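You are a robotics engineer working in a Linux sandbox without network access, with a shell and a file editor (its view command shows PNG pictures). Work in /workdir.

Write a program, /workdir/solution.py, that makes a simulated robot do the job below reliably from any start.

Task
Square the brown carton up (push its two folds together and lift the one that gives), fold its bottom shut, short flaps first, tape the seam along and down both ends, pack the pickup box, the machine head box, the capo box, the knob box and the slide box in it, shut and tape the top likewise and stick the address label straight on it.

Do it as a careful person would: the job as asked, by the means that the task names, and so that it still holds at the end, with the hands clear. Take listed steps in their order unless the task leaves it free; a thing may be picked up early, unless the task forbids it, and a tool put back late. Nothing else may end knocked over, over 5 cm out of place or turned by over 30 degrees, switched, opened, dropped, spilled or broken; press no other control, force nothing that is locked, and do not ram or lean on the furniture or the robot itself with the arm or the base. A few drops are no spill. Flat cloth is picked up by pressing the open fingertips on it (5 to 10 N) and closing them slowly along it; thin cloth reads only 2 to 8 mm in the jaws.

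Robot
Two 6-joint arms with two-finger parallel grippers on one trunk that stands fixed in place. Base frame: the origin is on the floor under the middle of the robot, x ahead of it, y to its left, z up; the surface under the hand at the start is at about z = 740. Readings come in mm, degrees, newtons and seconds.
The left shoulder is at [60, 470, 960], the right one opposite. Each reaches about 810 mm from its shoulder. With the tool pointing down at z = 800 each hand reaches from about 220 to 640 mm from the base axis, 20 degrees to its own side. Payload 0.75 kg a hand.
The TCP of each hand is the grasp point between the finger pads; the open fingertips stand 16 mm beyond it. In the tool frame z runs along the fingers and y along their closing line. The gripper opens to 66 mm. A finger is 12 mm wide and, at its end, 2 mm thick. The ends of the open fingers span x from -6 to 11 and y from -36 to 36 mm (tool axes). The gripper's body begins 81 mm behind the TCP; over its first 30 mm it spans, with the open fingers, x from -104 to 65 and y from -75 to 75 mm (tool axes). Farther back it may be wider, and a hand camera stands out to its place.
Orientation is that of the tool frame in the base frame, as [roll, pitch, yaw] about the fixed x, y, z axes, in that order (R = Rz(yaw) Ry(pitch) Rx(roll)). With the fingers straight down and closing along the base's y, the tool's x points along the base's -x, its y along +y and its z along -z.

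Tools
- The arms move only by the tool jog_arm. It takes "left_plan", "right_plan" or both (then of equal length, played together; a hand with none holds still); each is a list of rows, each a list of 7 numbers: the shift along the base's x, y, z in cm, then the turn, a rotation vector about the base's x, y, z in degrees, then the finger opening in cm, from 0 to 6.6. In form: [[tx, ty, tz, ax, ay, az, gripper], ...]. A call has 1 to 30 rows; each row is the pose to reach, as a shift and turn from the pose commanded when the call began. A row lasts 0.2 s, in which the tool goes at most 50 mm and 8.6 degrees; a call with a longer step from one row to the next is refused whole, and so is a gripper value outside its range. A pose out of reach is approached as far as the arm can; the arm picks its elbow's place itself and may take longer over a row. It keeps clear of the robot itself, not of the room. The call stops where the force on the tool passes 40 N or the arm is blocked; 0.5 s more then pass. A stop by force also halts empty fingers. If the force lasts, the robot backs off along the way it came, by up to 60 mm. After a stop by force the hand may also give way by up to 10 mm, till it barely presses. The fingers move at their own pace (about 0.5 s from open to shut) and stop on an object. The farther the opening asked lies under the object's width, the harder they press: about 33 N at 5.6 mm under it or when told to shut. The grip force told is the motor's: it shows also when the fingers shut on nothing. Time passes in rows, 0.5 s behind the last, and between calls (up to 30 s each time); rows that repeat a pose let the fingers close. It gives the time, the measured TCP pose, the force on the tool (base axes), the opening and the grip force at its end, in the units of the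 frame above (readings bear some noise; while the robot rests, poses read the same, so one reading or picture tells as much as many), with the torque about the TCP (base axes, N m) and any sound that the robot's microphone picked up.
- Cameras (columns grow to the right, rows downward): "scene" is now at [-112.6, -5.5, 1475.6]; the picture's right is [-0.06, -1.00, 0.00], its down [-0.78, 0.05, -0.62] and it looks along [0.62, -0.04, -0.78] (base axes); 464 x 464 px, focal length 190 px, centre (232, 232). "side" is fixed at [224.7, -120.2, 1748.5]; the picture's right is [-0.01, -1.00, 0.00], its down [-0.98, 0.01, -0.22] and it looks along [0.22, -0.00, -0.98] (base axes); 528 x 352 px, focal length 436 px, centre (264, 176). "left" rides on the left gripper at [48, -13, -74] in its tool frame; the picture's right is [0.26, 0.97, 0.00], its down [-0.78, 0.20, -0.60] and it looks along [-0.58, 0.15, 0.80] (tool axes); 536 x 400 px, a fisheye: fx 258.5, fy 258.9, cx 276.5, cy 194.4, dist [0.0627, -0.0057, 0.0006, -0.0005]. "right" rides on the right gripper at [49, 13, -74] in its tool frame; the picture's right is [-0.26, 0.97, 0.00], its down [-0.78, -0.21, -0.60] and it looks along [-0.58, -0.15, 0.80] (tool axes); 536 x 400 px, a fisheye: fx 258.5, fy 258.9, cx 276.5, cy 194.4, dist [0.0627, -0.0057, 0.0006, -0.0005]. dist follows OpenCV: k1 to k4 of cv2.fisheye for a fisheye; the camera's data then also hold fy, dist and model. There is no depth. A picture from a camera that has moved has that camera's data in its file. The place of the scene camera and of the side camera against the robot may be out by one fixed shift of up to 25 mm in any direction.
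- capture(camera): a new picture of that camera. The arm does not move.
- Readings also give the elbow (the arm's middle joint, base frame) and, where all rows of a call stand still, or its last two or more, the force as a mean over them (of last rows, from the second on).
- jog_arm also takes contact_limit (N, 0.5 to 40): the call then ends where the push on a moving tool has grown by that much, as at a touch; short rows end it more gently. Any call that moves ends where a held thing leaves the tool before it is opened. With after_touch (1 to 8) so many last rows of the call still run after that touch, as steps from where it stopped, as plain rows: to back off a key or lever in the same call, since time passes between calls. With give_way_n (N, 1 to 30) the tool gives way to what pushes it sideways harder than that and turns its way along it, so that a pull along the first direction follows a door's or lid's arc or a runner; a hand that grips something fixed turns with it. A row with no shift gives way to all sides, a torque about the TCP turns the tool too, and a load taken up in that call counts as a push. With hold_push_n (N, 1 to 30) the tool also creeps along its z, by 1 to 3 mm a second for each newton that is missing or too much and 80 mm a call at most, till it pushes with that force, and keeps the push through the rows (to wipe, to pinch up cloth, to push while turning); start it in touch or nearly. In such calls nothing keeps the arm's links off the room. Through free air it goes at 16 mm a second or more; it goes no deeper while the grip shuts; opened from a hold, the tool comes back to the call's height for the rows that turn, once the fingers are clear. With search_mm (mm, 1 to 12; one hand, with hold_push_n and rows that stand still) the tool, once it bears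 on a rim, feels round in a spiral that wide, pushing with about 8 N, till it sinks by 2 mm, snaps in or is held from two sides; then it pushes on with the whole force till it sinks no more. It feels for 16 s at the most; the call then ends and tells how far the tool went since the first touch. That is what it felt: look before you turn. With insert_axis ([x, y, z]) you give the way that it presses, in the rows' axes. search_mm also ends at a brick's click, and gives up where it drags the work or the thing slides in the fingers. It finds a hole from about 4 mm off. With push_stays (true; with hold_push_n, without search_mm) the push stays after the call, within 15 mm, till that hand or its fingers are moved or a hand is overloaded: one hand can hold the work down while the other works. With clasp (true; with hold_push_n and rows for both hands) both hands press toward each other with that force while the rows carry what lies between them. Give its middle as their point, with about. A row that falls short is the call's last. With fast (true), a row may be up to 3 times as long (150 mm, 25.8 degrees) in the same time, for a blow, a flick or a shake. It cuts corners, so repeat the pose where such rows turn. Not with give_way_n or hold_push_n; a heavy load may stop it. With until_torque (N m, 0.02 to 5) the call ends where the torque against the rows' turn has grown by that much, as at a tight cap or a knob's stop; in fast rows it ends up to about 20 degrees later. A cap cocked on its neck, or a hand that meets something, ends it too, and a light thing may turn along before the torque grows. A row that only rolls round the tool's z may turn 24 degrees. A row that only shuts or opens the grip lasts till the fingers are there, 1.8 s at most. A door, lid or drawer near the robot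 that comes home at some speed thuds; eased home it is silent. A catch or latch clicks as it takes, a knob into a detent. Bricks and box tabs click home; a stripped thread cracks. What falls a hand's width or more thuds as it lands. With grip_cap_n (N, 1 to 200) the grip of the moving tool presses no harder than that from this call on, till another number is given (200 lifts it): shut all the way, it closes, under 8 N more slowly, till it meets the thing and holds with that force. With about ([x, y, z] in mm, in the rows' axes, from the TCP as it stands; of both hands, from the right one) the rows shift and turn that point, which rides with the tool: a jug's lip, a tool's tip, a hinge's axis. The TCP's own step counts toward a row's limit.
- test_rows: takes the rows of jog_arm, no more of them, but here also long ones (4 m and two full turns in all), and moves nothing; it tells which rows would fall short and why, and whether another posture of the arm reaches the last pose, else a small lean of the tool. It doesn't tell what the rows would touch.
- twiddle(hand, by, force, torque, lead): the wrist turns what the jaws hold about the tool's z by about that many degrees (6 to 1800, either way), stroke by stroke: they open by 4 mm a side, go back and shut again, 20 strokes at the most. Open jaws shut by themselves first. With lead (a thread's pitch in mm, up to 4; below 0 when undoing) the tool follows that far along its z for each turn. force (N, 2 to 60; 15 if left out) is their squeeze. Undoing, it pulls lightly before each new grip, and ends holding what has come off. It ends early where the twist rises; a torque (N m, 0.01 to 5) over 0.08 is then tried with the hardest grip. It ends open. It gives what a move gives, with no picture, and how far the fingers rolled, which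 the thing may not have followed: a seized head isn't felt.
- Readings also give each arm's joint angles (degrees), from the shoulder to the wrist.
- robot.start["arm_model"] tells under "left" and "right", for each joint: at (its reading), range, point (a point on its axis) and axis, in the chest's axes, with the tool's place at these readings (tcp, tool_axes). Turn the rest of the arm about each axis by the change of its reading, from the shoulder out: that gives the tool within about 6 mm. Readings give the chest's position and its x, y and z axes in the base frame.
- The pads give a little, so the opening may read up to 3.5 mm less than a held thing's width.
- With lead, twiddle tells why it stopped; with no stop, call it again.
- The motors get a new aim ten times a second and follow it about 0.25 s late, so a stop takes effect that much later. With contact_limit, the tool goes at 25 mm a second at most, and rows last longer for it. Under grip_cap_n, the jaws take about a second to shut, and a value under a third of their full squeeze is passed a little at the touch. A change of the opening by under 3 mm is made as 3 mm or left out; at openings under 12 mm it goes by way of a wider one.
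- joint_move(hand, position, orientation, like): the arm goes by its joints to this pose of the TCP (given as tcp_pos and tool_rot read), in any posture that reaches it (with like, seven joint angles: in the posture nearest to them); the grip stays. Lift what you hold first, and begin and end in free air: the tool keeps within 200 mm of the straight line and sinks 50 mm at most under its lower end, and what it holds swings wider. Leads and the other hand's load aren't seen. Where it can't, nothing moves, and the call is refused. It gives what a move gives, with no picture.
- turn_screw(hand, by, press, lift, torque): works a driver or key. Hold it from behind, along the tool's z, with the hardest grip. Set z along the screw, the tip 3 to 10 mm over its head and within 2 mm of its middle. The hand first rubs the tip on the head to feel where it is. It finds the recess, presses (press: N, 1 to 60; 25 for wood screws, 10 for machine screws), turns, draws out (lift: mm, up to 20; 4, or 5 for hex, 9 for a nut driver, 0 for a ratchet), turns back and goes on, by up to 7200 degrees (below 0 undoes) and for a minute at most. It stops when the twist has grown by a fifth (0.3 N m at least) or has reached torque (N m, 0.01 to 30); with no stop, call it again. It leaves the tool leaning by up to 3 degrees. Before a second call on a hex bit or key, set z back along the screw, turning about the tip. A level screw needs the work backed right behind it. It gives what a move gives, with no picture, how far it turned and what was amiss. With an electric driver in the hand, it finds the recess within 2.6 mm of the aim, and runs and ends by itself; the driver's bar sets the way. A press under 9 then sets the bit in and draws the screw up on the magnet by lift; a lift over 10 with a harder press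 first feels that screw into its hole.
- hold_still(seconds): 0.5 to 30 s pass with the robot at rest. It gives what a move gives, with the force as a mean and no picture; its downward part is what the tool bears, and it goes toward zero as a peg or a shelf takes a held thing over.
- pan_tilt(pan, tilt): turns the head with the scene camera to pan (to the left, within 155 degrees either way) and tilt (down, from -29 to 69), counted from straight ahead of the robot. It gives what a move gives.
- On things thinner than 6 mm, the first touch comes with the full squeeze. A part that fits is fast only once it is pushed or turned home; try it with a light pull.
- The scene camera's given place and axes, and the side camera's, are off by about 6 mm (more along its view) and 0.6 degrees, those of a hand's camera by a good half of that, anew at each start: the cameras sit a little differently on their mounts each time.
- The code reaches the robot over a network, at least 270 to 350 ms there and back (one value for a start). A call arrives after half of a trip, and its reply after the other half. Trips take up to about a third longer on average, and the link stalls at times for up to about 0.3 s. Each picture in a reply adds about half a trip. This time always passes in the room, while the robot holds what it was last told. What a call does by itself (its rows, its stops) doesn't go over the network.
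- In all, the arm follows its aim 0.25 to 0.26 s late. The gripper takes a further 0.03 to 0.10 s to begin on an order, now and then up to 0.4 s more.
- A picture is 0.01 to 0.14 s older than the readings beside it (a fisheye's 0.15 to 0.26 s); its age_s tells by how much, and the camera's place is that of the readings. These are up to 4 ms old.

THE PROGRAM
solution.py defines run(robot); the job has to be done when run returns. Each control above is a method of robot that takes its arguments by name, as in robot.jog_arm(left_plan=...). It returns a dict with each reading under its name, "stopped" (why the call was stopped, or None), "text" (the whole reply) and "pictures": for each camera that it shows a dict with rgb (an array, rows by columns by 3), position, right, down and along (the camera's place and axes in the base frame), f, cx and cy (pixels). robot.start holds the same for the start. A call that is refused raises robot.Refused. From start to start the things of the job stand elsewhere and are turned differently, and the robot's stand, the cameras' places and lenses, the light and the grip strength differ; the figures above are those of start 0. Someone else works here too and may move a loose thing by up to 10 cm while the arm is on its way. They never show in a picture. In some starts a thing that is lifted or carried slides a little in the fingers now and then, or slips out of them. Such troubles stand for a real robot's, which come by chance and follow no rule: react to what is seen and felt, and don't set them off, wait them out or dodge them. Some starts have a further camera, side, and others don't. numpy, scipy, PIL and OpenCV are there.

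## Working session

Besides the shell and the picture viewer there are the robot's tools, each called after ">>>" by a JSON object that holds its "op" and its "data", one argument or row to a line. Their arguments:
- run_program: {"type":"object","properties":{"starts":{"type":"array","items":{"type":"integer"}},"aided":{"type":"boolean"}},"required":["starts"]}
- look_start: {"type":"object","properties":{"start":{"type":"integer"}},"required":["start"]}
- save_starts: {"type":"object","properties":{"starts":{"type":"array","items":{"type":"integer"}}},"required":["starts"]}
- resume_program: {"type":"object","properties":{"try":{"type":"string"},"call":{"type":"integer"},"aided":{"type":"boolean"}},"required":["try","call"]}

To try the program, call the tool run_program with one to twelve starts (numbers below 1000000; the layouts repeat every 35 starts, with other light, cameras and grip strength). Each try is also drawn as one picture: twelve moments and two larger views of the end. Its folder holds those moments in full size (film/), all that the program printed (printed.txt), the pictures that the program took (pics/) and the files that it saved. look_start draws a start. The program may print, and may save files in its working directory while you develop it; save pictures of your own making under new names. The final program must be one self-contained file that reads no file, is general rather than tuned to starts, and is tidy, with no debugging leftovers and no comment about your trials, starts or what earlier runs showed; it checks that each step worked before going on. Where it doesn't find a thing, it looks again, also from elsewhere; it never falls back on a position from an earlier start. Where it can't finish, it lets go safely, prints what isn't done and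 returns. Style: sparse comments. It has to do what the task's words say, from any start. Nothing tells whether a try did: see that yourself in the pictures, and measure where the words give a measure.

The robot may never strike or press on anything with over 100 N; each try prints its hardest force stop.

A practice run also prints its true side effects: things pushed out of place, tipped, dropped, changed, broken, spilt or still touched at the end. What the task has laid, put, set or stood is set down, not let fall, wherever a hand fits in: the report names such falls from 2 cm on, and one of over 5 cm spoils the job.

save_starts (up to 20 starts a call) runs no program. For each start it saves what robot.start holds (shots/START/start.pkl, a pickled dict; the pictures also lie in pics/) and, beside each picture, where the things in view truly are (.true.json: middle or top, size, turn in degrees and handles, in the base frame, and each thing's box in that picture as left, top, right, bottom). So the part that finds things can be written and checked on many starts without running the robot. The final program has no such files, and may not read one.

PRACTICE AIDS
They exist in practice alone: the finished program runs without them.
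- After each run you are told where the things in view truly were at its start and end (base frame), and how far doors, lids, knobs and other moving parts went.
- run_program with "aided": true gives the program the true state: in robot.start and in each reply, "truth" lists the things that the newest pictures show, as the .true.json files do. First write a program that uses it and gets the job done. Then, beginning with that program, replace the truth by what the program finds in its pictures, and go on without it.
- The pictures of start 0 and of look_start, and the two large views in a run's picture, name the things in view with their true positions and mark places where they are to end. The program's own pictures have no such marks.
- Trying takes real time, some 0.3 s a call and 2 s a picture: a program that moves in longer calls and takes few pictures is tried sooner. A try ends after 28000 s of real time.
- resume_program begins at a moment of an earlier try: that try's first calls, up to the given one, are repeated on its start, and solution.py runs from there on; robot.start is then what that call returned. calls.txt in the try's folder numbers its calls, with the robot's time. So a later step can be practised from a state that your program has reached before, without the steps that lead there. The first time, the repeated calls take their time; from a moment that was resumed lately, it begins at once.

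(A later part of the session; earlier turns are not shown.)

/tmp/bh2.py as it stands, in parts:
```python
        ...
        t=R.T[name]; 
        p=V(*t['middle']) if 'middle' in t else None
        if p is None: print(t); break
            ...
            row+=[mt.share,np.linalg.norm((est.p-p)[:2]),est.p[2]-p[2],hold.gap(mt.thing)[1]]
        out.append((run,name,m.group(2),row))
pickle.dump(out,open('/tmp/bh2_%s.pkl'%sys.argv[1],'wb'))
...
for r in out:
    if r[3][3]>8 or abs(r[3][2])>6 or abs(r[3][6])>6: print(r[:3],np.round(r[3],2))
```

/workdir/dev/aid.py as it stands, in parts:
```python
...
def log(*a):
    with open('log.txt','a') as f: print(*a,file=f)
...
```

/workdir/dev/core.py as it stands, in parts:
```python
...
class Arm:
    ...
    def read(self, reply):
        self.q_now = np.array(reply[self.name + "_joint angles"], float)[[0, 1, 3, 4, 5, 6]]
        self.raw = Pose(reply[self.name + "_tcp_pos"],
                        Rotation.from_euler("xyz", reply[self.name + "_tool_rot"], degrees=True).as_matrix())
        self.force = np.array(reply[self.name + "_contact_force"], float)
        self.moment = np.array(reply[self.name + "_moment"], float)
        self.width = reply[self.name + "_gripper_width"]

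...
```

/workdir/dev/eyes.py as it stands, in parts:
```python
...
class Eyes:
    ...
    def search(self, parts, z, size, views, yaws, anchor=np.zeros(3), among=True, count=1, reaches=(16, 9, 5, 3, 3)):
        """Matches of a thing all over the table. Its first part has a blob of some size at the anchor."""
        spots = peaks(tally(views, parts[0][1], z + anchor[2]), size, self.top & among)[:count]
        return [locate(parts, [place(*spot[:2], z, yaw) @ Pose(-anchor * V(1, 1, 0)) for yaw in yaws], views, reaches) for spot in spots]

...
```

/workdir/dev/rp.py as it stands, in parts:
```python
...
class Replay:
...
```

```bash
cd /workdir && sed -i "s/p=V(\*t\['middle'\]) if 'middle' in t else None/p=V(*t['centre'])/; s/out.append((run,name,m.group(2),row))/out.append((run,name,(m.group(2),t['tilt']),row))/; s/if r\[3\]\[3\]>8 or/if r[2][1]>5 or r[3][3]>8 or/" /tmp/bh2.py
(timeout 500 python3 /tmp/bh2.py 118_start135 118_start133 118_start143 118_start132 > /tmp/bh2a.txt 2>&1 & timeout 500 python3 /tmp/bh2.py 115_start121 118_start136 115_start130 111_start114 > /tmp/bh2b.txt 2>&1; wait); tail -42 /tmp/bh2a.txt | cut -c1-150; tail -42 /tmp/bh2b.txt | cut -c1-150
```

```text
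pickup box 14 
  median [0.9 3.6 1.2 1.8 0.9 3.5 1.2 1.1] 
  90%    [ 1.   6.9  6.8 10.9  1.   5.  10.4  2.8] 
  max    [ 1.   8.7  8.5 13.2  1.   9.  15.2  3. ]
machine head box 9 
  median [1.  3.1 1.6 1.7 1.  2.9 1.3 1.1] 
  90%    [1.  4.3 5.5 5.4 1.  5.2 3.3 2.2] 
  max    [1.  5.2 5.7 7.5 1.  5.2 5.2 2.5]
capo box 12 
  median [1.  3.8 1.3 1.4 1.  3.6 1.  0.7] 
  90%    [1.  5.  3.1 4.9 1.  4.5 2.3 2.3] 
  max    [1.  5.3 4.3 7.8 1.  5.2 3.8 3.1]
knob box 9 
  median [1.  3.5 1.1 0.6 0.9 3.4 1.  0.6] 
  90%    [1.  5.1 1.8 1.6 1.  5.  1.9 0.9] 
  max    [1.  5.7 2.5 1.9 1.  5.7 2.2 1.3]
slide box 16 
  median [0.9 3.1 1.1 1.7 1.  3.  0.9 1.2] 
  90%    [ 1.   5.5  7.4 15.1  1.   5.   1.6  1.8] 
  max    [ 1.   6.  11.9 24.   1.   5.6  1.9  2.6]
('118_start135', 'pickup box', ('507', 36)) [ 0.8  8.7  8.4 11.2  0.8  9.  12.7  3. ]
('118_start135', 'pickup box', ('519', 12)) [ 0.8  4.3  1.5 10.1  0.8  3.9  5.1  2. ]
('118_start135', 'slide box', ('881', 0)) [  0.8   0.7 -11.9  21.7   1.    2.3  -1.6   0.7]
('118_start133', 'machine head box', ('612', 6)) [1.  2.4 0.4 3.  1.  2.6 1.3 1.2]
('118_start133', 'slide box', ('791', 1)) [  0.7   5.6 -11.5  24.    1.    4.2  -0.6   1.6]
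('118_start133', 'slide box', ('827', 6)) [ 0.9  2.2 -0.3  5.   0.8  2.8  1.9  1.4]
('118_start143', 'pickup box', ('119', 2)) [ 0.8  7.7  8.5 13.2  0.7  4.5 15.2  1.9]
('118_start132', 'slide box', ('778', 1)) [ 0.8  4.5 -3.2  8.6  0.9  4.5 -0.   2. ]
pickup box 10 
  median [0.9 3.2 1.1 1.  0.8 3.2 1.1 0.8] 
  90%    [1.  8.6 3.1 4.8 1.  8.7 3.1 3.6] 
  max    [ 1.   9.   8.6 12.6  1.   8.9  9.6  5.6]
machine head box 12 
  median [0.9 2.6 1.8 0.8 0.9 2.7 0.9 0.7] 
  90%    [1.  7.6 2.7 4.6 1.  8.1 2.7 1.5] 
  max    [1.  8.4 3.3 6.6 1.  8.4 3.  3.8]
capo box 11 
  median [1.  3.9 0.6 0.9 1.  3.9 0.9 0.6] 
  90%    [1.  7.1 2.5 1.3 1.  7.1 2.5 1.2] 
  max    [1.  8.8 2.6 9.5 1.  8.9 2.6 3.2]
knob box 12 
  median [0.9 3.6 1.3 0.9 0.9 3.6 1.2 0.7] 
  90%    [1.  7.9 2.5 3.5 1.  7.9 2.6 1.7] 
  max    [1.  9.  3.  4.2 1.  8.8 3.2 2.1]
slide box 10 
  median [0.9 3.3 1.6 2.3 0.9 3.3 1.3 1.4] 
  90%    [1.  7.  5.  6.  1.  8.5 3.2 2.3] 
  max    [ 1.   9.   5.3 16.1  1.   9.   5.1  4.9]
('115_start130', 'capo box', ('883', 11)) [ 1.   7.  -0.3  9.6  1.   6.6  1.1  3.2]
('115_start130', 'slide box', ('1018', 0)) [ 0.4  6.8 -5.  16.1  0.7  8.5 -0.4  1.3]
('111_start114', 'pickup box', ('143', 3)) [ 0.8  1.4  8.6 12.6  0.7  1.1  9.6  5.6]
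```

```bash
cd /workdir && cat > /tmp/pr.py <<'E'
import glob,re
rows=[]
for r in sorted(glob.glob('runs/11[158]_start*')):
    try: L=[re.sub(r'\s+',' ',l).replace('[ ','[') for l in open(r+'/log.txt').read().split('\n')]
    except: continue
    k=0
    for i,l in enumerate(L):
        if l.startswith('felt') and ' r e[' in l:
            f=re.search(r'r e\[(.*?) ?\] F\[(.*?) ?\]',l); k+=1
            q=[x for x in L[i-4:i] if x.startswith('begin approach right')][-1]; q=q[q.rfind('['):]
            nxt=[x for x in L[i+1:i+8] if not x.startswith('TEXT')]
            t=re.search(r'r e\[(.*?) ?\] F\[(.*?) ?\]',nxt[0]) if nxt[0].startswith('touch') else None
            lw=[re.search(r'lw=([\d.]+)',x).group(1) for x in nxt if x.startswith('swung')]
            rows.append((float(f.group(2).split()[2]),r[5:].replace('_start',' '),k,f.group(1).split()[2],f.group(2),'|',(t.group(1),t.group(2)) if t else nxt[0][:22],lw,[round(float(x)) for x in q.strip('[] ').split()][:5]))
for r in sorted(rows): print(*r[1:])
E
python3 /tmp/pr.py | cut -c1-150
```

```text
118 139 1 25.3 -0.7 -0.6 2.8 | ('0.9 1.3 26.6', '1.6 3.7 -3.8') ['2'] [-49, 13, 141, -137, -62]
111 111 1 5.7 -2.8 -10.9 10.5 | ('11.3 0. 4.3', '12.1 4.2 -1.7') ['88.1'] [-24, 48, 74, 39, 90]
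111 117 1 5.6 3. -8.7 14.3 | ('8.3 3.7 2.8', '10.3 3.2 0.') ['86.2'] [-2, 26, 116, 54, 59]
111 114 1 4.4 -0.9 -6.9 14.8 | ('7.5 2.5 3.3', '12.3 2.7 1.') ['85.9'] [-34, 28, 116, 46, 73]
115 122 1 5.2 -1.4 -7.9 15.3 | ('9.4 1.4 3.1', '8.9 3.5 -1.6') ['88.1'] [-29, 31, 106, 38, 75]
118 139 2 6.3 2.5 -4.6 15.8 | ('5.7 4.1 5.3', '14.3 1.5 1.9') ['2.8'] [-48, 13, 142, -136, -62]
118 135 1 5.7 -2.2 -9.3 16.2 | ('9.4 1.9 3.2', '13.5 3.1 -0.7') ['87.7'] [-31, 31, 105, 37, 76]
111 115 1 7.4 -3.3 -13.8 17.2 | ('10. 1.1 3.4', '10.5 4.5 -1.7') ['86.6'] [-24, 42, 86, 41, 82]
118 137 1 6.2 0.8 -14.1 18.4 | ('9.5 3.6 3.5', '10.3 4.6 0.6') ['88.9'] [-11, 32, 107, 51, 69]
118 140 1 5.8 1. -7.1 19.2 | ('8.4 5.8 3.5', '11.8 3.7 0.5') ['87.3'] [-36, 23, 122, 46, 67]
115 125 1 4.8 5.4 -10.6 19.4 | ('9.6 3.1 3.2', '8.7 2.9 1.6') ['88.8'] [-12, 28, 112, 54, 62]
111 118 1 6. 2.1 -9.6 19.6 | ('7.8 3.1 3.2', '11.2 2.7 0.3') ['86'] [-26, 26, 117, 52, 64]
118 133 1 3.7 2.7 -7.3 19.6 | ('9.8 5.8 2.8', '11.5 1.3 -0.5') ['88.1'] [-48, 18, 132, -138, -66]
115 124 1 5.7 1.4 -10.8 20. | ('8.8 3.6 3.1', '10.8 2.9 0.9') ['88'] [-17, 29, 113, 54, 71]
118 143 1 5.8 -1.5 -9.3 20. | ('10.2 3.7 3.7', '12.8 3.4 -0.5') ['88.2'] [-34, 31, 109, 42, 77]
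115 127 1 6.8 0.6 -11.5 20.5 | ('10.4 3.6 3.', '11.3 3. 0.4') ['88.7'] [-17, 29, 109, 46, 68]
118 134 1 6.2 1. -11.1 20.6 | ('10.1 5.1 3.5', '10.1 4.1 1.') ['88.8'] [-17, 28, 111, 45, 64]
118 132 1 5.3 3.4 -11. 21. | ('7.9 4.7 3.4', '9.1 3.4 0.2') ['88.4'] [-6, 26, 116, 55, 62]
118 141 1 5.8 0.3 -10.6 21.1 | ('9.7 5. 3.1', '10.6 3.1 2.8') ['88.2'] [-18, 29, 113, 48, 68]
115 131 1 7.3 -1.8 -10.4 21.6 | ('11.2 1.7 3.7', '13.5 4. -1.5') ['88.1'] [-37, 33, 103, 32, 77]
111 113 1 6.1 5. -12.5 21.8 | ('9.7 2. 3.7', '9.8 0.4 -0.1') ['86.4'] [-5, 28, 112, 56, 60]
111 112 1 5.8 2.9 -12.7 22.5 | ('9.1 4.7 3.8', '10.9 3.6 1.7') ['86'] [-30, 30, 110, 48, 71]
115 130 1 7.4 0.9 -14.4 22.5 | ('10. 5.6 3.8', '10.3 3.9 1.') ['88.9'] [-11, 30, 108, 42, 64]
118 142 3 5. 13.5 -7.9 23. | STOP stopped in row 11 [] [6, 15, 137, 80, 44]
118 138 2 6.2 14. -10.5 23.5 | STOP stopped in row 10 [] [7, 15, 138, 83, 42]
118 136 1 5. 4. -6.4 23.7 | ('4.2 5. 3.2', '8.6 3.2 2.8') ['86.5'] [-48, 15, 137, -135, -61]
115 121 1 4.5 3. -8.2 24. | ('6. 6.5 3.7', '7.9 3.2 4.') ['87.6'] [-42, 17, 134, 47, 61]
118 142 4 5. 11.6 -9.6 24. | ('5.8 5.5 -0.8', '9.8 -2.6 8.6') ['87.8'] [5, 15, 138, 80, 45]
111 109 1 6.8 6.3 -10.5 24.1 | ('5.7 4.1 3.1', '7.7 1.5 3.5') ['85.5'] [-15, 22, 124, 57, 57]
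111 119 8 6.1 8.3 -11.5 24.1 | ('8.6 5.3 5.', '19. -5.3 21.2') ['39'] [0, 21, 127, -117, -48]
111 119 6 5.8 9.7 -13. 24.5 | STOP stopped in row 10 [] [1, 21, 127, -117, -48]
115 126 1 6.1 8.5 -12.4 24.9 | ('6.5 4.4 2.6', '12.7 -3.2 12.5') ['87.9'] [-2, 20, 128, 65, 53]
118 138 3 6.1 13.6 -10.3 25. | STOP stopped in row 11 [] [7, 15, 138, 82, 42]
111 116 1 8. 0.3 -11.9 25.1 | ('9.7 3. 3.', '9.6 5. 0.8') ['84.5'] [-23, 26, 116, 41, 65]
115 128 1 6.1 4.7 -10.5 25.1 | ('6.3 3.7 3.3', '10.2 1.9 3.8') ['87.7'] [-13, 21, 126, 58, 55]
111 119 3 6.5 10.8 -12.3 25.4 | ('8.3 3.3 3.2', '20.6 -9.7 20.9') ['31.5'] [-1, 20, 129, 65, 54]
111 119 7 6.4 9. -12.5 25.4 | ('7.8 3.1 3.8', '15.9 -8.4 15.4') ['40.4'] [-1, 21, 126, 62, 56]
111 105 1 6.3 1. -10.9 25.5 | ('8.6 5.3 4.1', '10.9 3.7 1.6') ['85.5'] [-35, 24, 123, -131, -69]
111 119 4 5.7 10.6 -11. 25.5 | STOP stopped in row 10 [] [0, 20, 129, -116, -47]
115 120 1 7.6 4.4 -12. 25.5 | ('8. 4.6 3.3', '9.3 3.6 2.2') ['87'] [-16, 24, 121, 51, 58]
111 119 9 5.9 10.9 -13.6 25.6 | ('5.9 5.9 5.1', '13. -3.9 17.4') ['87.2'] [0, 22, 125, -118, -49]
111 119 5 6.2 9.7 -12.3 25.7 | ('7.7 3.4 3.6', '17.5 -6.8 16.5') ['40.1'] [-2, 20, 128, 63, 55]
118 138 1 6.2 15.8 -11.2 25.8 | STOP stopped in row 8  [] [8, 16, 137, 82, 42]
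118 142 2 4.9 14.5 -10.3 26. | STOP stopped in row 9  [] [7, 16, 136, 80, 44]
118 142 1 5. 16. -9.9 26.5 | STOP stopped in row 9  [] [5, 14, 140, 82, 44]
111 119 1 6.5 10.4 -11.9 27.2 | ('6.1 7.4 3.1', '11.1 -3.4 14.2') ['40.3'] [-2, 20, 128, 64, 54]
115 123 1 7.5 3.9 -10.9 27.2 | ('7. 5.5 3.1', '10.6 2.9 1.8') ['87.9'] [-19, 20, 129, 50, 59]
118 138 5 6.3 15.6 -12.4 27.6 | ('9.1 1.4 -0.9', '25.3 -10.3 25.') ['87.7'] [5, 14, 140, 83, 42]
111 103 1 6.8 17.2 -11. 27.8 | STOP stopped in row 10 [] [9, 15, 139, -95, -41]
118 138 4 6.2 18.2 -8.7 27.9 | STOP stopped in row 11 [] [6, 14, 140, 83, 42]
115 129 1 5.1 7.5 -6.6 28. | ('7.3 6.7 3.6', '15.9 2.5 6.5') ['89'] [-22, 12, 144, -120, -57]
111 103 2 7.1 17.2 -9.3 28.1 | STOP stopped in row 10 [] [8, 14, 140, -95, -41]
111 119 2 6.1 13.9 -11.8 28.5 | STOP stopped in row 10 [] [0, 20, 128, -115, -47]
118 139 3 6. 5.1 -7.9 29.1 | ('7.9 4.6 2.6', '18.8 -1.5 10.') ['88.5'] [-46, 14, 140, -136, -63]
111 103 3 7. 17.7 -7.9 29.4 | ('5.4 2.7 -0.3', '14.9 -2.7 10.9') ['85.6'] [5, 16, 142, -90, -45]
```

```bash
cd /workdir && for r in runs/11[158]_start*; do echo $(basename $r) L$(( ${r##*start} % 35 )) $(grep -m1 "see carton" $r/log.txt | tr -s ' ' | cut -d' ' -f5-9) "->" $(grep "^site flat" $r/log.txt | head -1) drags $(grep -c "^drag2" $r/log.txt); done | cut -c1-130
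```

```text
111_start103 L33 310/12 [460.1 -89.7 740. ] -> site flat 31 [430. 20. 740.] -104 30 drags 2
111_start105 L0 324/1 [ 447.3 -267.7 740. -> site flat 46 [ 390. -190. 740.] -96 47 drags 2
111_start109 L4 287/3 [ 480.3 -218.5 740. -> site flat 33 [ 450. -100. 740.] -96 54 drags 2
111_start111 L6 276/1 [ 498. -314.6 740. -> site flat 39 [ 430. -205. 740.] -78 33 drags 4
111_start112 L7 330/1 [ 470.5 -255.5 740. -> site flat 22 [ 430. -190. 740.] -96 97 drags 2
111_start113 L8 278/1 [432.2 -94.5 740. ] -> site flat 25 [430. -25. 740.] -88 77 drags 1
111_start114 L9 313/2 [ 495.7 -269.7 740. -> site flat 34 [ 390. -190. 740.] -91 51 drags 3
111_start115 L10 307/1 [ 437.1 -293.5 740. -> site flat 24 [ 450. -190. 740.] -88 47 drags 2
111_start116 L11 274/8 [ 393.9 -190.7 740. -> site flat 28 [ 410. -145. 740.] -96 32 drags 1
111_start117 L12 336/1 [ 383.6 -117.8 740. -> site flat 36 [410. -10. 740.] -88 52 drags 1
111_start118 L13 352/1 [ 461.1 -229.7 740. -> site flat 33 [ 430. -145. 740.] -96 64 drags 1
111_start119 L14 314/13 [ 458.9 -137.5 740. -> site flat 47 [410. -10. 740.] -96 17 drags 7
115_start120 L15 270/4 [ 497.4 -227.2 740. -> site flat 30 [ 430. -100. 740.] -91 41 drags 2
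115_start121 L16 248/3 [ 359.8 -283.3 740. -> site flat 56 [ 390. -205. 740.] -104 38 drags 2
115_start122 L17 314/1 [ 462.7 -277.1 740. -> site flat 29 [ 410. -205. 740.] -90 36 drags 6
115_start123 L18 276/2 [ 474.4 -214. 740. -> site flat 47 [ 390. -115. 740.] -96 35 drags 3
115_start124 L19 281/1 [ 405.3 -212.4 740. -> site flat 29 [ 410. -100. 740.] -88 37 drags 1
115_start125 L20 327/4 [ 447.1 -115.5 740. -> site flat 24 [430. -70. 740.] -88 80 drags 1
115_start126 L21 199/1 [355.9 -96.7 740. ] -> site flat 34 [430. -10. 740.] -96 25 drags 1
115_start127 L22 326/2 [ 430. -162.7 740. -> site flat 38 [ 410. -115. 740.] -88 86 drags 1
115_start128 L23 280/4 [ 353.2 -118.1 740. -> site flat 40 [430. -70. 740.] -96 33 drags 1
115_start129 L24 283/26 [ 319.2 -127.8 740. -> site flat 156 [ 370. -100. 740.] -104 4 drags 5
115_start130 L25 338/2 [ 400.9 -193.3 740. -> site flat 40 [ 410. -100. 740.] -88 29 drags 2
115_start131 L26 269/1 [ 404. -331. 740.] -> site flat 97 [ 390. -265. 740.] -90 11 drags 1
118_start132 L27 300/0 [ 413.6 -128.3 740. -> site flat 31 [410. -40. 740.] -90 30 drags 1
118_start133 L28 254/12 [ 402.2 -170.2 740. -> site flat 81 [ 350. -220. 740.] -104 37 drags 1
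118_start134 L29 323/2 [ 364.3 -230.1 740. -> site flat 34 [ 410. -115. 740.] -88 44 drags 1
118_start135 L30 268/2 [ 370.4 -221.8 740. -> site flat 69 [ 390. -220. 740.] -88 35 drags 1
118_start136 L31 273/10 [ 519.7 -323. 740. -> site flat 54 [ 390. -235. 740.] -104 25 drags 6
118_start137 L32 310/1 [ 482.2 -150. 740. -> site flat 32 [410. -70. 740.] -88 54 drags 1
118_start138 L33 315/10 [461.9 -87.9 740. ] -> site flat 50 [430. 20. 740.] -104 29 drags 2
118_start139 L34 300/1 [ 357.7 -178.5 740. -> site flat 67 [ 350. -205. 740.] -104 29 drags 4
118_start140 L0 328/1 [ 446.7 -264.6 740. -> site flat 46 [ 390. -190. 740.] -96 49 drags 1
118_start141 L1 307/5 [ 434.2 -214.2 740. -> site flat 33 [ 410. -115. 740.] -88 34 drags 2
118_start142 L2 313/1 [418.3 -53.7 740. ] -> site flat 70 [430. 20. 740.] -104 67 drags 2
118_start143 L3 299/3 [ 430.3 -296.9 740. -> site flat 37 [ 390. -220. 740.] -90 29 drags 1
```

```bash
cd /workdir && grep -E -B9 -A1 "MISHAP a long flap" runs/118_start134/log.txt | /tmp/f 200 | head -50; sed -n 553,616p dev/job.py; grep -n "def near_flap_plans" -A14 dev/plans.py; grep -n "def far_flap_plans" -A14 dev/plans.py
```

```text
begin fold_short right 1.6 [0] 2 [ 29.6 21.7 64.1 -1.1 90.8 -12.3]
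short flaps #354 l e[ 6.5 -3.9 45.6] F[-11.3 0.1 26.8] w64 r e[11.3 -0.7 6. ] F[ 6.7 -0.8 10.7] w66 | C[314, -238, 871] yaw-47 tilt90 bbf=-2.5.7 fbf=-1.5 lbf=44 lw=87.4 rbf=82.2 
wedge #355 l e[ 6.7 -3.6 45.4] F[-11. 1.4 28.5] w64 r e[8.1 0.7 4.2] F[ 6.4 0.9 13.4] w65 | C[315, -238, 871] yaw-47 tilt90 bbf=-1.6.9 fbf=-1.5 lbf=43.9 lw=87.6 rbf=45.3 
begin fold_short left 1.3 [0] 12 [ 86.9 35.3 58.4 -30. 52.1 44.2]
 see carton #361 110/10 [ 366.9 -183.9 922. ] -49 S skew 85(85.0) flaps [90. 86. -2. -1.]([42.0, 45.2, -1.5, -1.8]) err[-7.6 -1.9] -0.7
begin fold_long left 0.4 [2] 12 [ 88.8 38.2 56.8 -41.1 50.3 55.6]
near flap #364 l e[-3.6 -8.5 1.6] F[ 0.1 -3. 3.1] w65 r e[ 3.2 -1.7 -2.4] F[1.2 1.8 3.4] w66 | C[355, -193, 872] yaw-53 tilt90.2.4 ftf=-1.3 lbf=39.6 lw=86.4 rbf=45 
 see carton #369 172/13 [ 416.5 -152.8 922. ] -55 S skew 85(85.0) flaps [35. 49. 1. -4.]([35.9, 45.0, -1.0, -1.8]) err[-9.9 -2.5] -0.3
MISHAP a long flap isn't down
--
 see carton #411 72/32 [ 359.9 -186.5 922. ] -42 S skew 88(87.8) flaps [89. 85. -1. -2.]([89.0, 102.8, -1.5, -1.5]) err[-6. -2.8] -0.1
begin fold_long left 1.1 [11] 12 [ 86.5 36.4 59.8 -30.6 39.8 38.9]
near flap #414 l e[ -5.7 -25.9 39.8] F[-3.5 -9.8 18. ] w65 r e[ 6.7 0.3 -2.6] F[2.9 4.2 2.9] w64 | C[313, -226, 871] yaw-52 tilt91 bbf=-1.4 btf=16.7 fbf=31.7 lbf=91.4 lw=91.8 rbf=100.3 
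 see carton #419 130/5 [ 398.2 -153.7 922. ] -61 S skew 90(90.0) flaps [75. 77. 12. -2.]([76.8, 77.1, 11.3, -1.2]) err[-7.6 -3.1] -0.9
MISHAP a long flap isn't down
--
begin fold_short right 1.6 [0] 2 [ 28.8 21.4 64.5 -1.1 90.7 -13. ]
short flaps #453 l e[ 1.3 -1.1 5.8] F[ 2.3 -1.1 5.1] w66 r e[-0.8 1.2 3.2] F[0.1 1.4 4.2] w66 | C[313, -231, 871] yaw-52 tilt90 bbf=-1.2 fbf=10.3 lbf=88.6 lw=88.1 rbf=86.3 
wedge #454 l e[ 0.3 -0.2 0.1] F[0.5 0.1 0.9] w66 r e[0.2 1.6 7.2] F[-1.6 0.9 8.2] w62 | C[315, -230, 872] yaw-51 tilt90 bbf=-1.2 fbf=10.4 lbf=96.3 lw=87.6 rbf=73.4 
begin fold_short left 1.7 [0] 12 [ 85.3 34.4 58.3 -28.5 52.1 41.7]
 see carton #460 122/7 [ 372.8 -184.6 922. ] -51 S skew 88(87.6) flaps [90. 89. 9. -1.]([100.7, 76.9, 10.4, -1.1]) err[-9.3 -2.1] -0.9
begin fold_long left 0.4 [2] 12 [ 86.7 33.7 63.4 -40. 45.8 53.3]
near flap #462 l e[ -2.4 -35. 55.8] F[ -2.6 -12.6 23.9] w66 r e[ 7.7 3. -0.1] F[2.2 8.3 1. ] w63 | C[319, -229, 871] yaw-54 tilt90 bbf=-1.6 btf=5.4 fbf=31.5 lbf=103.7 lw=87.4 rbf=80.7 
 see carton #467 148/9 [ 417.1 -154.1 922. ] -61 S skew 88(87.6) flaps [85. 71. 14. -1.]([87.8, 70.6, 14.0, -1.1]) err[-7.2 -2.9] -1.2
MISHAP a long flap isn't down

    def spread(self):
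        rig = self.rig

        def step(_):
            carton = self.find_carton()
            if carton.flaps[2:].max() < -8:
                return True
            legs = {arm: rig.begin(arm, spread_plans(arm, carton.frame, max(angle, -4)), 0, ("carton",))
                    for arm, angle in zip(rig.arms, carton.flaps[:1:-1])}
            rig.settle(*rig.arms)
            for k in range(3):
                rig.move({arm: legs[arm][k] for arm in legs}, step=8)
                note(self, f'spread{k}', *rig.arms)
            self.eyes.expect(flaps=(0, 0, -18, -18))
        self.retry(step, 5, "the flaps don't stay open")

    def fold_shut(self):
        """The carton slides away from a flap that is being folded, so the other hand always bears on it."""
        rig, left, right = self.rig, self.left, self.right

        def step(attempt):
            near, far = self.find_carton().flaps[2:]
            if min(near, far) > 40:
                return True
            wedged = near <= 40 and far < 20
            if wedged:
                self.fold_short((95, 90, 99)[attempt % 3])
            first, second = (left, right) if wedged or near > 40 else (right, left)
            leave = self.fold_long(first)
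            if wedged:
                rig.move({right: right.aim + EZ * max(0, self.carton.frame.p[2] + 112 - right.aim.p[2])}, step=12)
            if self.eyes.look_at_carton().flaps[2 if first is left else 3] < 65:
                raise Mishap("a long flap isn't down")
            rig.move({second: self.fold_long(second)}, step=12)
            rig.move({first: leave}, step=8)
            self.eyes.expect(flaps=(90, 90, 50, 50))
        self.retry(step, 8, "the flaps don't stay folded")

    def fold_short(self, depth):
        rig, left, right, carton = self.rig, self.left, self.right, self.carton
        first = rig.begin(left, short_flap_plans(carton.frame, depth), 66, ("carton",))
        second = rig.begin(right, wedge_plans(carton.frame), 66, ("carton",))
        rig.settle(left, right)
        way = [first[1][1] + EZ * 50] * 2 + first[1][2:] if carton.flaps[0] > 25 else first[0][1:] + first[1]
        self.together({left: way, right: second[0][1:] + second[1]}, step=8)
        note(self, 'short flaps', left, right)
        rig.move({right: second[2]}, step=5)
        note(self, 'wedge', left, right)
        rig.move({left: first[2]}, step=12)
        self.eyes.expect(flaps=(90, 90, *carton.flaps[2:]))
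        rig.begin(left, near_flap_plans(carton.frame, carton.flaps[2]), 66, ("carton",))
        if self.eyes.look_at_carton().flaps[:2].min() < 72:
            raise Mishap("a short flap has sprung up")

    def fold_long(self, arm):
        """Fold a long flap and bear on it. Gives the way off it."""
        k, plans, grip = (2, near_flap_plans, 66) if arm is self.left else (3, far_flap_plans, 0)
        near, fold, leave = self.rig.begin(arm, plans(self.carton.frame, self.carton.flaps[k]), grip, ("carton",))
        self.rig.move({arm: near[1:] + fold}, step=8 if k == 2 else 6)
        note(self, 'near flap' if k == 2 else 'far flap', *self.rig.arms)
        self.eyes.expect(flaps=np.where(np.arange(4) == 5 - k, self.carton.flaps, 90))
        return leave

97:def near_flap_plans(rim, angle):
98-    """One of two open fingers folds the near long flap and bears down on it."""
99-    def plan(head, lean):
100-        at = lambda a, r, roll: finger(on_flap(2, a, r, -80), Rx(roll) @ pointing(head, lean), EY)
101-        fold = [at(*key) for key in ((0, 66, 0), (20, 69, 5), (40, 71, 10), (60, 71, 15), (75, 69, 20), (90, 66, 24))]
102-        return [[at(angle - 28, 64, 0) + V(-45, 0, 25), at(angle - 28, 64, 0)], fold + [fold[-1] - EZ * 17],
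103-                [fold[-1] + V(0, -15, 75)]]
104-    return inside(rim, [plan(head, lean) for head in (0, -10, 10, -20) for lean in (45, 38, 52)])
105-
106-
107-def far_flap_plans(rim, angle):
108-    """Shut fingers draw the far long flap down."""
109-    def plan(head, lean):
110-        R = pointing(head, lean, head - 90)
111-        at = lambda a: tip(on_flap(3, a, 62, -60, 6), R)
107:def far_flap_plans(rim, angle):
108-    """Shut fingers draw the far long flap down."""
109-    def plan(head, lean):
110-        R = pointing(head, lean, head - 90)
111-        at = lambda a: tip(on_flap(3, a, 62, -60, 6), R)
112-        return [[tip(V(-30, 110 - angle, 100), R), at(angle - 30)], [at(a) for a in (0, 20, 40, 60, 75, 90)] + [at(90) - EZ * 10],
113-                [at(70), at(35) + EZ * 20, tip(V(20, 70, 110), R)]]
114-    return inside(rim, [plan(head, lean) for head, lean in ((130, 25), (125, 30), (120, 35), (145, 25), (160, 30))])
115-
116-
117-def span_plans(rim):
118-    """Open fingers press both long flaps down across the seam."""
119-    def plan(head, lean, roll):
120-        at = lambda z: tip(V(-30, 0, z), pointing(head, lean, roll))
121-        return [[at(100), at(72)], [at(30), at(-25)], [at(45)]]
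```

```bash
cd /workdir && awk '/===== 4/,/===== 5/' runs/118_start134/log.txt | /tmp/f 210 | grep -v "^begin" | cut -c1-200 | head -60; grep -n "def short_flap_plans" -A26 dev/plans.py
```

```text
===== 4 fold the bottom shut t 665.0 call 343
 see carton #347 210/12 [ 366.3 -178.7 922. ] -53 S skew 82(82.0) flaps [42. 0. -4. 2.]([41.0, 0.0, -4.0, 1.2]) err[-8.2 -1.2] -0.6
short flaps #354 l e[ 6.5 -3.9 45.6] F[-11.3 0.1 26.8] w64 r e[11.3 -0.7 6. ] F[ 6.7 -0.8 10.7] w66 | C[314, -238, 871] yaw-47 tilt90 bbf=-2.5.7 fbf=-1.5 lbf=44 lw=87.4 rbf=82.2 
wedge #355 l e[ 6.7 -3.6 45.4] F[-11. 1.4 28.5] w64 r e[8.1 0.7 4.2] F[ 6.4 0.9 13.4] w65 | C[315, -238, 871] yaw-47 tilt90 bbf=-1.6.9 fbf=-1.5 lbf=43.9 lw=87.6 rbf=45.3 
 see carton #361 110/10 [ 366.9 -183.9 922. ] -49 S skew 85(85.0) flaps [90. 86. -2. -1.]([42.0, 45.2, -1.5, -1.8]) err[-7.6 -1.9] -0.7
near flap #364 l e[-3.6 -8.5 1.6] F[ 0.1 -3. 3.1] w65 r e[ 3.2 -1.7 -2.4] F[1.2 1.8 3.4] w66 | C[355, -193, 872] yaw-53 tilt90.2.4 ftf=-1.3 lbf=39.6 lw=86.4 rbf=45 
 see carton #369 172/13 [ 416.5 -152.8 922. ] -55 S skew 85(85.0) flaps [35. 49. 1. -4.]([35.9, 45.0, -1.0, -1.8]) err[-9.9 -2.5] -0.3
MISHAP a long flap isn't down
 see carton #376 212/10 [ 418. -151.8 922. ] -56 S skew 85(84.7) flaps [37. 46. 0. -3.]([35.9, 45.0, -1.0, -2.0]) err[-9.1 -2.7] -0.4
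clasp0 #385 l e[-2.2 -0.9 -4.8] F[-11.1 0.5 0.8] w0 r e[5.3 2.5 3.4] F[ 9.2 6.1 -0.1] w0 | C[358, -195, 871] yaw-51 tilt90 fbf=-1.7 lbf=35.9 lw=83.7 rbf=45 
clasp1 #386 l e[-3. -1. -6.6] F[-13.3 1. 1.3] w0 r e[8.4 2.4 3.5] F[11.1 7.4 -0.6] w0 | C[355, -199, 871] yaw-48 tilt90 bbf=-5.6 lbf=35.9 lw=81.4 rbf=45.1 
clasp2 #387 l e[-2.2 -2.8 -3.4] F[-11.5 0.7 1.1] w0 r e[9.3 0.8 1.5] F[ 9.6 6.2 -2.6] w0 | C[306, -237, 874] yaw-43 tilt90 bbf=-6.1 lbf=35.9 lw=80.9 rbf=45 
clasp3 #388 l e[-1.9 -4.1 -2.6] F[-9.6 0.4 1.9] w0 r e[9.7 1. 0.7] F[6.4 2.2 3.2] w0 | C[305, -239, 871] yaw-43 tilt90 bbf=-6.1 lbf=35.9 lw=80.9 rbf=44.9 
eased #389 l e[-0.6 -2.9 -2.3] F[ 0.2 -0.2 1.4] w0 r e[1.1 0.7 0.7] F[-1.3 -2.5 -1.5] w0 | C[305, -239, 871] yaw-43 tilt90 bbf=-6 lbf=35.9 lw=81 rbf=44.8 
let go #390 l e[ 0.4 -1.9 2.2] F[ 5.1 -1.2 -2.9] w0 r e[0.9 0.7 4.2] F[-1.8 -0.9 -2.6] w0 | C[305, -239, 871] yaw-43 tilt90 bbf=-6 lbf=35.9 lw=81 rbf=44.8 
 see carton #398 193/8 [ 361. -189.9 922. ] -43 S skew 81(81.0) flaps [36. 45. -4. -6.]([35.9, 44.8, -3.8, -6.0]) err[-8.9 -1.7] -0.4
short flaps #404 l e[6. 1.9 9. ] F[ 0.3 -0.6 5.6] w66 r e[5.6 0.2 4.2] F[ 1.7 -0.8 7.3] w66 | C[322, -253, 871] yaw-43 tilt90 bbf=-1.7 fbf=-1.5 lbf=72.9 lw=87.5 rbf=85.2 
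wedge #405 l e[ 2.7 -1.3 4.6] F[-2.5 -0. 3.1] w66 r e[9.9 0.7 3.9] F[5.3 0.8 6.9] w64 | C[316, -247, 878] yaw-42 tilt90 bbf=-1.5 btf=1.3 lbf=87.8 lw=87.7 rbf=102.5 
 see carton #411 72/32 [ 359.9 -186.5 922. ] -42 S skew 88(87.8) flaps [89. 85. -1. -2.]([89.0, 102.8, -1.5, -1.5]) err[-6. -2.8] -0.1
near flap #414 l e[ -5.7 -25.9 39.8] F[-3.5 -9.8 18. ] w65 r e[ 6.7 0.3 -2.6] F[2.9 4.2 2.9] w64 | C[313, -226, 871] yaw-52 tilt91 bbf=-1.4 btf=16.7 fbf=31.7 lbf=91.4 lw=91.8 rbf=100.3 
 see carton #419 130/5 [ 398.2 -153.7 922. ] -61 S skew 90(90.0) flaps [75. 77. 12. -2.]([76.8, 77.1, 11.3, -1.2]) err[-7.6 -3.1] -0.9
MISHAP a long flap isn't down
 see carton #426 194/24 [ 398.5 -153.5 922. ] -62 S skew 90(89.9) flaps [83. 77. 13. -2.]([76.8, 77.0, 11.3, -1.2]) err[-8.6 -3.4] -0.5
clasp0 #434 l e[-3.4 1.5 -5.8] F[-9.5 -0.1 1.6] w0 r e[5.6 2.6 0.3] F[ 6.3 4.9 -0.7] w0 | C[336, -191, 871] yaw-61 tilt90 fbf=10.9 lbf=76.8 lw=89.9 rbf=76.1 
clasp1 #435 l e[-4.4 1.9 -7.4] F[-12.7 0.5 2.1] w0 r e[8.6 2.7 0.7] F[ 9.1 4.8 -0.6] w0 | C[337, -191, 871] yaw-61 tilt90 fbf=10.9 lbf=76.7 lw=89.9 rbf=76.1 
clasp2 #436 l e[-3.5 -2.7 -6.5] F[-10.9 0.2 1.4] w0 r e[ 9.6 0.9 -0.9] F[ 4.6 -3.6 -0.4] w0 | C[311, -230, 875] yaw-53 tilt90 fbf=10.8 lbf=76.6 lw=89.9 rbf=76 
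clasp3 #437 l e[-2.7 -2.9 -6.1] F[-9.7 0.3 2.1] w0 r e[10.1 2.5 -0.3] F[ 4.5 -0.6 2.3] w0 | C[312, -232, 871] yaw-52 tilt90 fbf=10.8 lbf=76.6 lw=89.9 rbf=76 
eased #438 l e[-0.8 -0.1 -2.6] F[ 0.8 -0.4 2.2] w0 r e[ 1.6 2. -0.4] F[-2.1 -4.5 1.4] w0 | C[313, -232, 871] yaw-52 tilt90 fbf=10.7 lbf=76.5 lw=89.9 rbf=75.9 
let go #439 l e[-1.9 -0.4 -1.1] F[ 4.3 -1.8 -2.3] w0 r e[1.5 1.1 2.3] F[-0.7 -0.5 -2.9] w0 | C[313, -232, 871] yaw-52 tilt90 bbf=-1.2 fbf=10.7 lbf=76.5 lw=89.9 rbf=75.9 
 see carton #447 220/16 [ 368.6 -184.9 922. ] -53 S skew 89(89.9) flaps [81. 77. 12. -2.]([76.5, 75.9, 10.7, -1.2]) err[-9. -2.1] -0.7
short flaps #453 l e[ 1.3 -1.1 5.8] F[ 2.3 -1.1 5.1] w66 r e[-0.8 1.2 3.2] F[0.1 1.4 4.2] w66 | C[313, -231, 871] yaw-52 tilt90 bbf=-1.2 fbf=10.3 lbf=88.6 lw=88.1 rbf=86.3 
wedge #454 l e[ 0.3 -0.2 0.1] F[0.5 0.1 0.9] w66 r e[0.2 1.6 7.2] F[-1.6 0.9 8.2] w62 | C[315, -230, 872] yaw-51 tilt90 bbf=-1.2 fbf=10.4 lbf=96.3 lw=87.6 rbf=73.4 
 see carton #460 122/7 [ 372.8 -184.6 922. ] -51 S skew 88(87.6) flaps [90. 89. 9. -1.]([100.7, 76.9, 10.4, -1.1]) err[-9.3 -2.1] -0.9
near flap #462 l e[ -2.4 -35. 55.8] F[ -2.6 -12.6 23.9] w66 r e[ 7.7 3. -0.1] F[2.2 8.3 1. ] w63 | C[319, -229, 871] yaw-54 tilt90 bbf=-1.6 btf=5.4 fbf=31.5 lbf=103.7 lw=87.4 rbf=80.7 
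 see carton #467 148/9 [ 417.1 -154.1 922. ] -61 S skew 88(87.6) flaps [85. 71. 14. -1.]([87.8, 70.6, 14.0, -1.1]) err[-7.2 -2.9] -1.2
MISHAP a long flap isn't down
 see carton #475 187/19 [ 415.9 -154.5 922. ] -62 S skew 88(87.6) flaps [81. 72. 15. -3.]([87.8, 70.6, 13.9, -1.0]) err[-8.8 -3.5] -0.7
clasp0 #484 l e[-0.9 2. -2.1] F[-11.1 -0.2 2.7] w0 r e[7.6 2. 2.2] F[8.7 5.6 0.6] w0 | C[354, -191, 871] yaw-60 tilt90 fbf=13.9 lbf=87.8 lw=87.6 rbf=70.5 
clasp1 #485 l e[-1.6 2.2 -2.4] F[-15.2 0.2 2.7] w0 r e[10.9 2.3 2.1] F[12.6 4.6 -0.8] w0 | C[355, -192, 871] yaw-60 tilt90 fbf=13.9 lbf=87.8 lw=87.6 rbf=70.5 
clasp2 #486 l e[-2.1 -1.7 -4.8] F[-13.7 -0.5 0.3] w0 r e[10.8 0.8 2.9] F[ 8.7 4.6 -2.7] w0 | C[310, -233, 880] yaw-51 tilt91 fbf=13.9 lbf=87.9 lw=87.6 rbf=70.3 
clasp3 #487 l e[-1. -2.5 -3. ] F[-7.2 -2.2 1.5] w0 r e[11.4 2.1 1.7] F[8.6 2.2 3.1] w0 | C[311, -234, 872] yaw-50 tilt90 fbf=13.9 lbf=87.9 lw=87.6 rbf=70.3 
eased #488 l e[-0.1 -0.9 -1.9] F[-3.5 1.2 1. ] w0 r e[1. 1.1 1. ] F[-0.1 -1.3 -2.3] w0 | C[311, -234, 871] yaw-50 tilt90 fbf=13.9 lbf=87.9 lw=87.6 rbf=70.3 
let go #489 l e[2.1 0.8 2.2] F[ 4.4 -1.6 -1.8] w0 r e[ 0.8 -0.7 2.8] F[-1.3 -1.6 -2.7] w0 | C[311, -234, 871] yaw-50 tilt90 bbf=-1 fbf=13.9 lbf=87.9 lw=87.6 rbf=70.3 
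 see carton #495 207/16 [ 367.5 -187. 922. ] -51 S skew 87(87.6) flaps [78. 72. 15. -2.]([87.9, 70.3, 13.9, -1.0]) err[-8.9 -2.1] -0.7
short flaps #501 l e[ 1.2 -0.1 3.3] F[ 0.2 -0.3 4.8] w66 r e[0.1 1.2 1.7] F[1.3 0.8 4. ] w66 | C[311, -235, 871] yaw-50 tilt90 bbf=-1 fbf=13.9 lbf=88.3 lw=87.6 rbf=87.2 
wedge #502 l e[ 0.7 0.7 -1.7] F[-0.3 -0.3 2.3] w66 r e[0.9 2.3 4.2] F[-0.5 0.9 5.7] w63 | C[314, -234, 871] yaw-49 tilt90 bbf=-1 fbf=13.9 lbf=97.7 lw=87.6 rbf=84 
 see carton #508 119/9 [ 368.6 -186.6 922. ] -49 S skew 88(87.6) flaps [90. 87. 13. -1.]([100.0, 86.4, 13.9, -1.0]) err[-8.7 -2.1] -0.0
near flap #510 l e[ 0.6 -7.5 17.5] F[-1.6 -3. 10.2] w66 r e[ 1.8 1.3 -0.7] F[0.1 1.8 1.1] w65 | C[314, -235, 871] yaw-49 tilt90 bbf=-1 btf=4.4 fbf=90.3 lbf=101.3 lw=87.6 rbf=90 
 see carton #515 107/17 [ 368. -187.1 922. ] -50 S skew 88(87.6) flaps [91. 91. 85. -4.]([90.0, 90.0, 90.3, -1.0]) err[-9. -2.8] -0.8
far flap #518 l e[ 0.9 -8. 17. ] F[-2.5 -0.3 11.5] w66 r e[-1.2 2.8 8.4] F[ 1. 0.9 10.3] w0 | C[313, -236, 871] yaw-49 tilt90 bbf=90.3 fbf=90.3 lbf=90 lw=87.6 rbf=90 
 see carton #526 189/16 [ 368.7 -187.2 922. ] -50 S skew 88(87.6) flaps [90. 91. 53. 45.]([88.8, 88.7, 53.1, 45.6]) err[-8.6 -2.5] -0.2
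CHECKPOINT 5 526
===== 5 tape the bottom t 1064.0 call 526
79:def short_flap_plans(rim, last=95):
80-    """The upper of two open fingers folds the left short flap."""
81-    def plan(lean, roll):
82-        at = lambda a: finger(on_flap(0, a, 66 * cosd(lean) - 1, 20, 3), pointing(0, lean, roll), EZ)
83-        return [[at(-20) + EZ * 70, at(-20)], [at(a) for a in (0, 20, 40, 60, 78, last)], [at(60), at(20) + V(-30, 0, 25)]]
84-    return inside(rim, [plan(lean, roll) for lean in (42, 38, 34) for roll in (90, -90)])
85-
86-
87-def wedge_plans(rim):
88-    """Open fingers fold the right short flap, then hold both down from the gap between them."""
89-    def plan(head, y):
90-        R = pointing(head, 0)
91-        at = lambda a: tip(on_flap(1, a, 66, y, 3) - EX * 34, R)
92-        return [[at(-24) + EZ * 45, at(-24)], [at(a) for a in (0, 20, 40, 60, 75, 90)],
93-                [tip(V(x, y, z), R) for x, z in ((12, -11), (-14, -13), (-3, -27))]]
94-    return inside(rim, [plan(head, 44) for head in (90, -90)])
95-
96-
97-def near_flap_plans(rim, angle):
98-    """One of two open fingers folds the near long flap and bears down on it."""
99-    def plan(head, lean):
100-        at = lambda a, r, roll: finger(on_flap(2, a, r, -80), Rx(roll) @ pointing(head, lean), EY)
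101-        fold = [at(*key) for key in ((0, 66, 0), (20, 69, 5), (40, 71, 10), (60, 71, 15), (75, 69, 20), (90, 66, 24))]
102-        return [[at(angle - 28, 64, 0) + V(-45, 0, 25), at(angle - 28, 64, 0)], fold + [fold[-1] - EZ * 17],
103-                [fold[-1] + V(0, -15, 75)]]
104-    return inside(rim, [plan(head, lean) for head in (0, -10, 10, -20) for lean in (45, 38, 52)])
105-
```

```bash
cd /workdir && cat dev/pic.py | head -30; python3 - <<'E'
exec(open('/workdir/dev/rp.py').read())
R=Replay('118_start134')
for n in range(408,470):
    if n in R.L: print(n,R.L[n][0],end='; ')
E
```

```text
# pic.py run out_scale items(n[:cam])...  -> /workdir/v/a.png ; n = call number of capture
import sys,glob,pickle
from PIL import Image
run=sorted(glob.glob('/workdir/runs/'+sys.argv[1]+'*'))[0]; f=open(run+'/looks.pkl','rb'); L=[]
while True:
    try: L.append(pickle.load(f)[:2])
    except EOFError: break
P=sorted(glob.glob(run+'/pics/*.png'),key=lambda p:(int(p.split('/')[-1].split('_')[0]),p)); P=[p for p in P if not p.split('/')[-1].startswith('000_')]
if __name__=='__main__':
    if len(P)!=len(L): print('counts',len(P),len(L))
    M=dict(zip([l[0] for l in L][::-1],P[::-1])); ims=[]
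    for it in sys.argv[2:]:
        n,*crop=it.split(':'); im=Image.open(M[int(n)]).convert('RGB'); print(M[int(n)].split('/')[-1],end=' ')
        if crop: x,y,s=map(int,crop); im=im.crop((x-s,y-s*3//4,x+s,y+s*3//4))
        ims.append(im.resize((480,int(480*im.size[1]/im.size[0])),Image.LANCZOS))
    c=min(3,len(ims)); h=max(i.size[1] for i in ims); m=Image.new('RGB',(480*c,h*((len(ims)+c-1)//c)))
    for i,im in enumerate(ims): m.paste(im,(i%c*480,i//c*h))
    m.save('/workdir/v/a.png')
408 scene; 409 side; 410 left; 411 right; 416 scene; 417 side; 418 left; 419 right; 423 scene; 424 side; 425 left; 426 right; 444 scene; 445 side; 446 left; 447 right; 457 scene; 458 side; 459 left; 460 right; 464 scene; 465 side; 466 left; 467 right; 
```

```bash
cd /workdir && python3 dev/pic.py 118_start134 417:360:130:110 418 419 465:360:130:110 466 467
```

```text
448_side.png 449_left.png 450_right.png 496_side.png 497_left.png 498_right.png 
```

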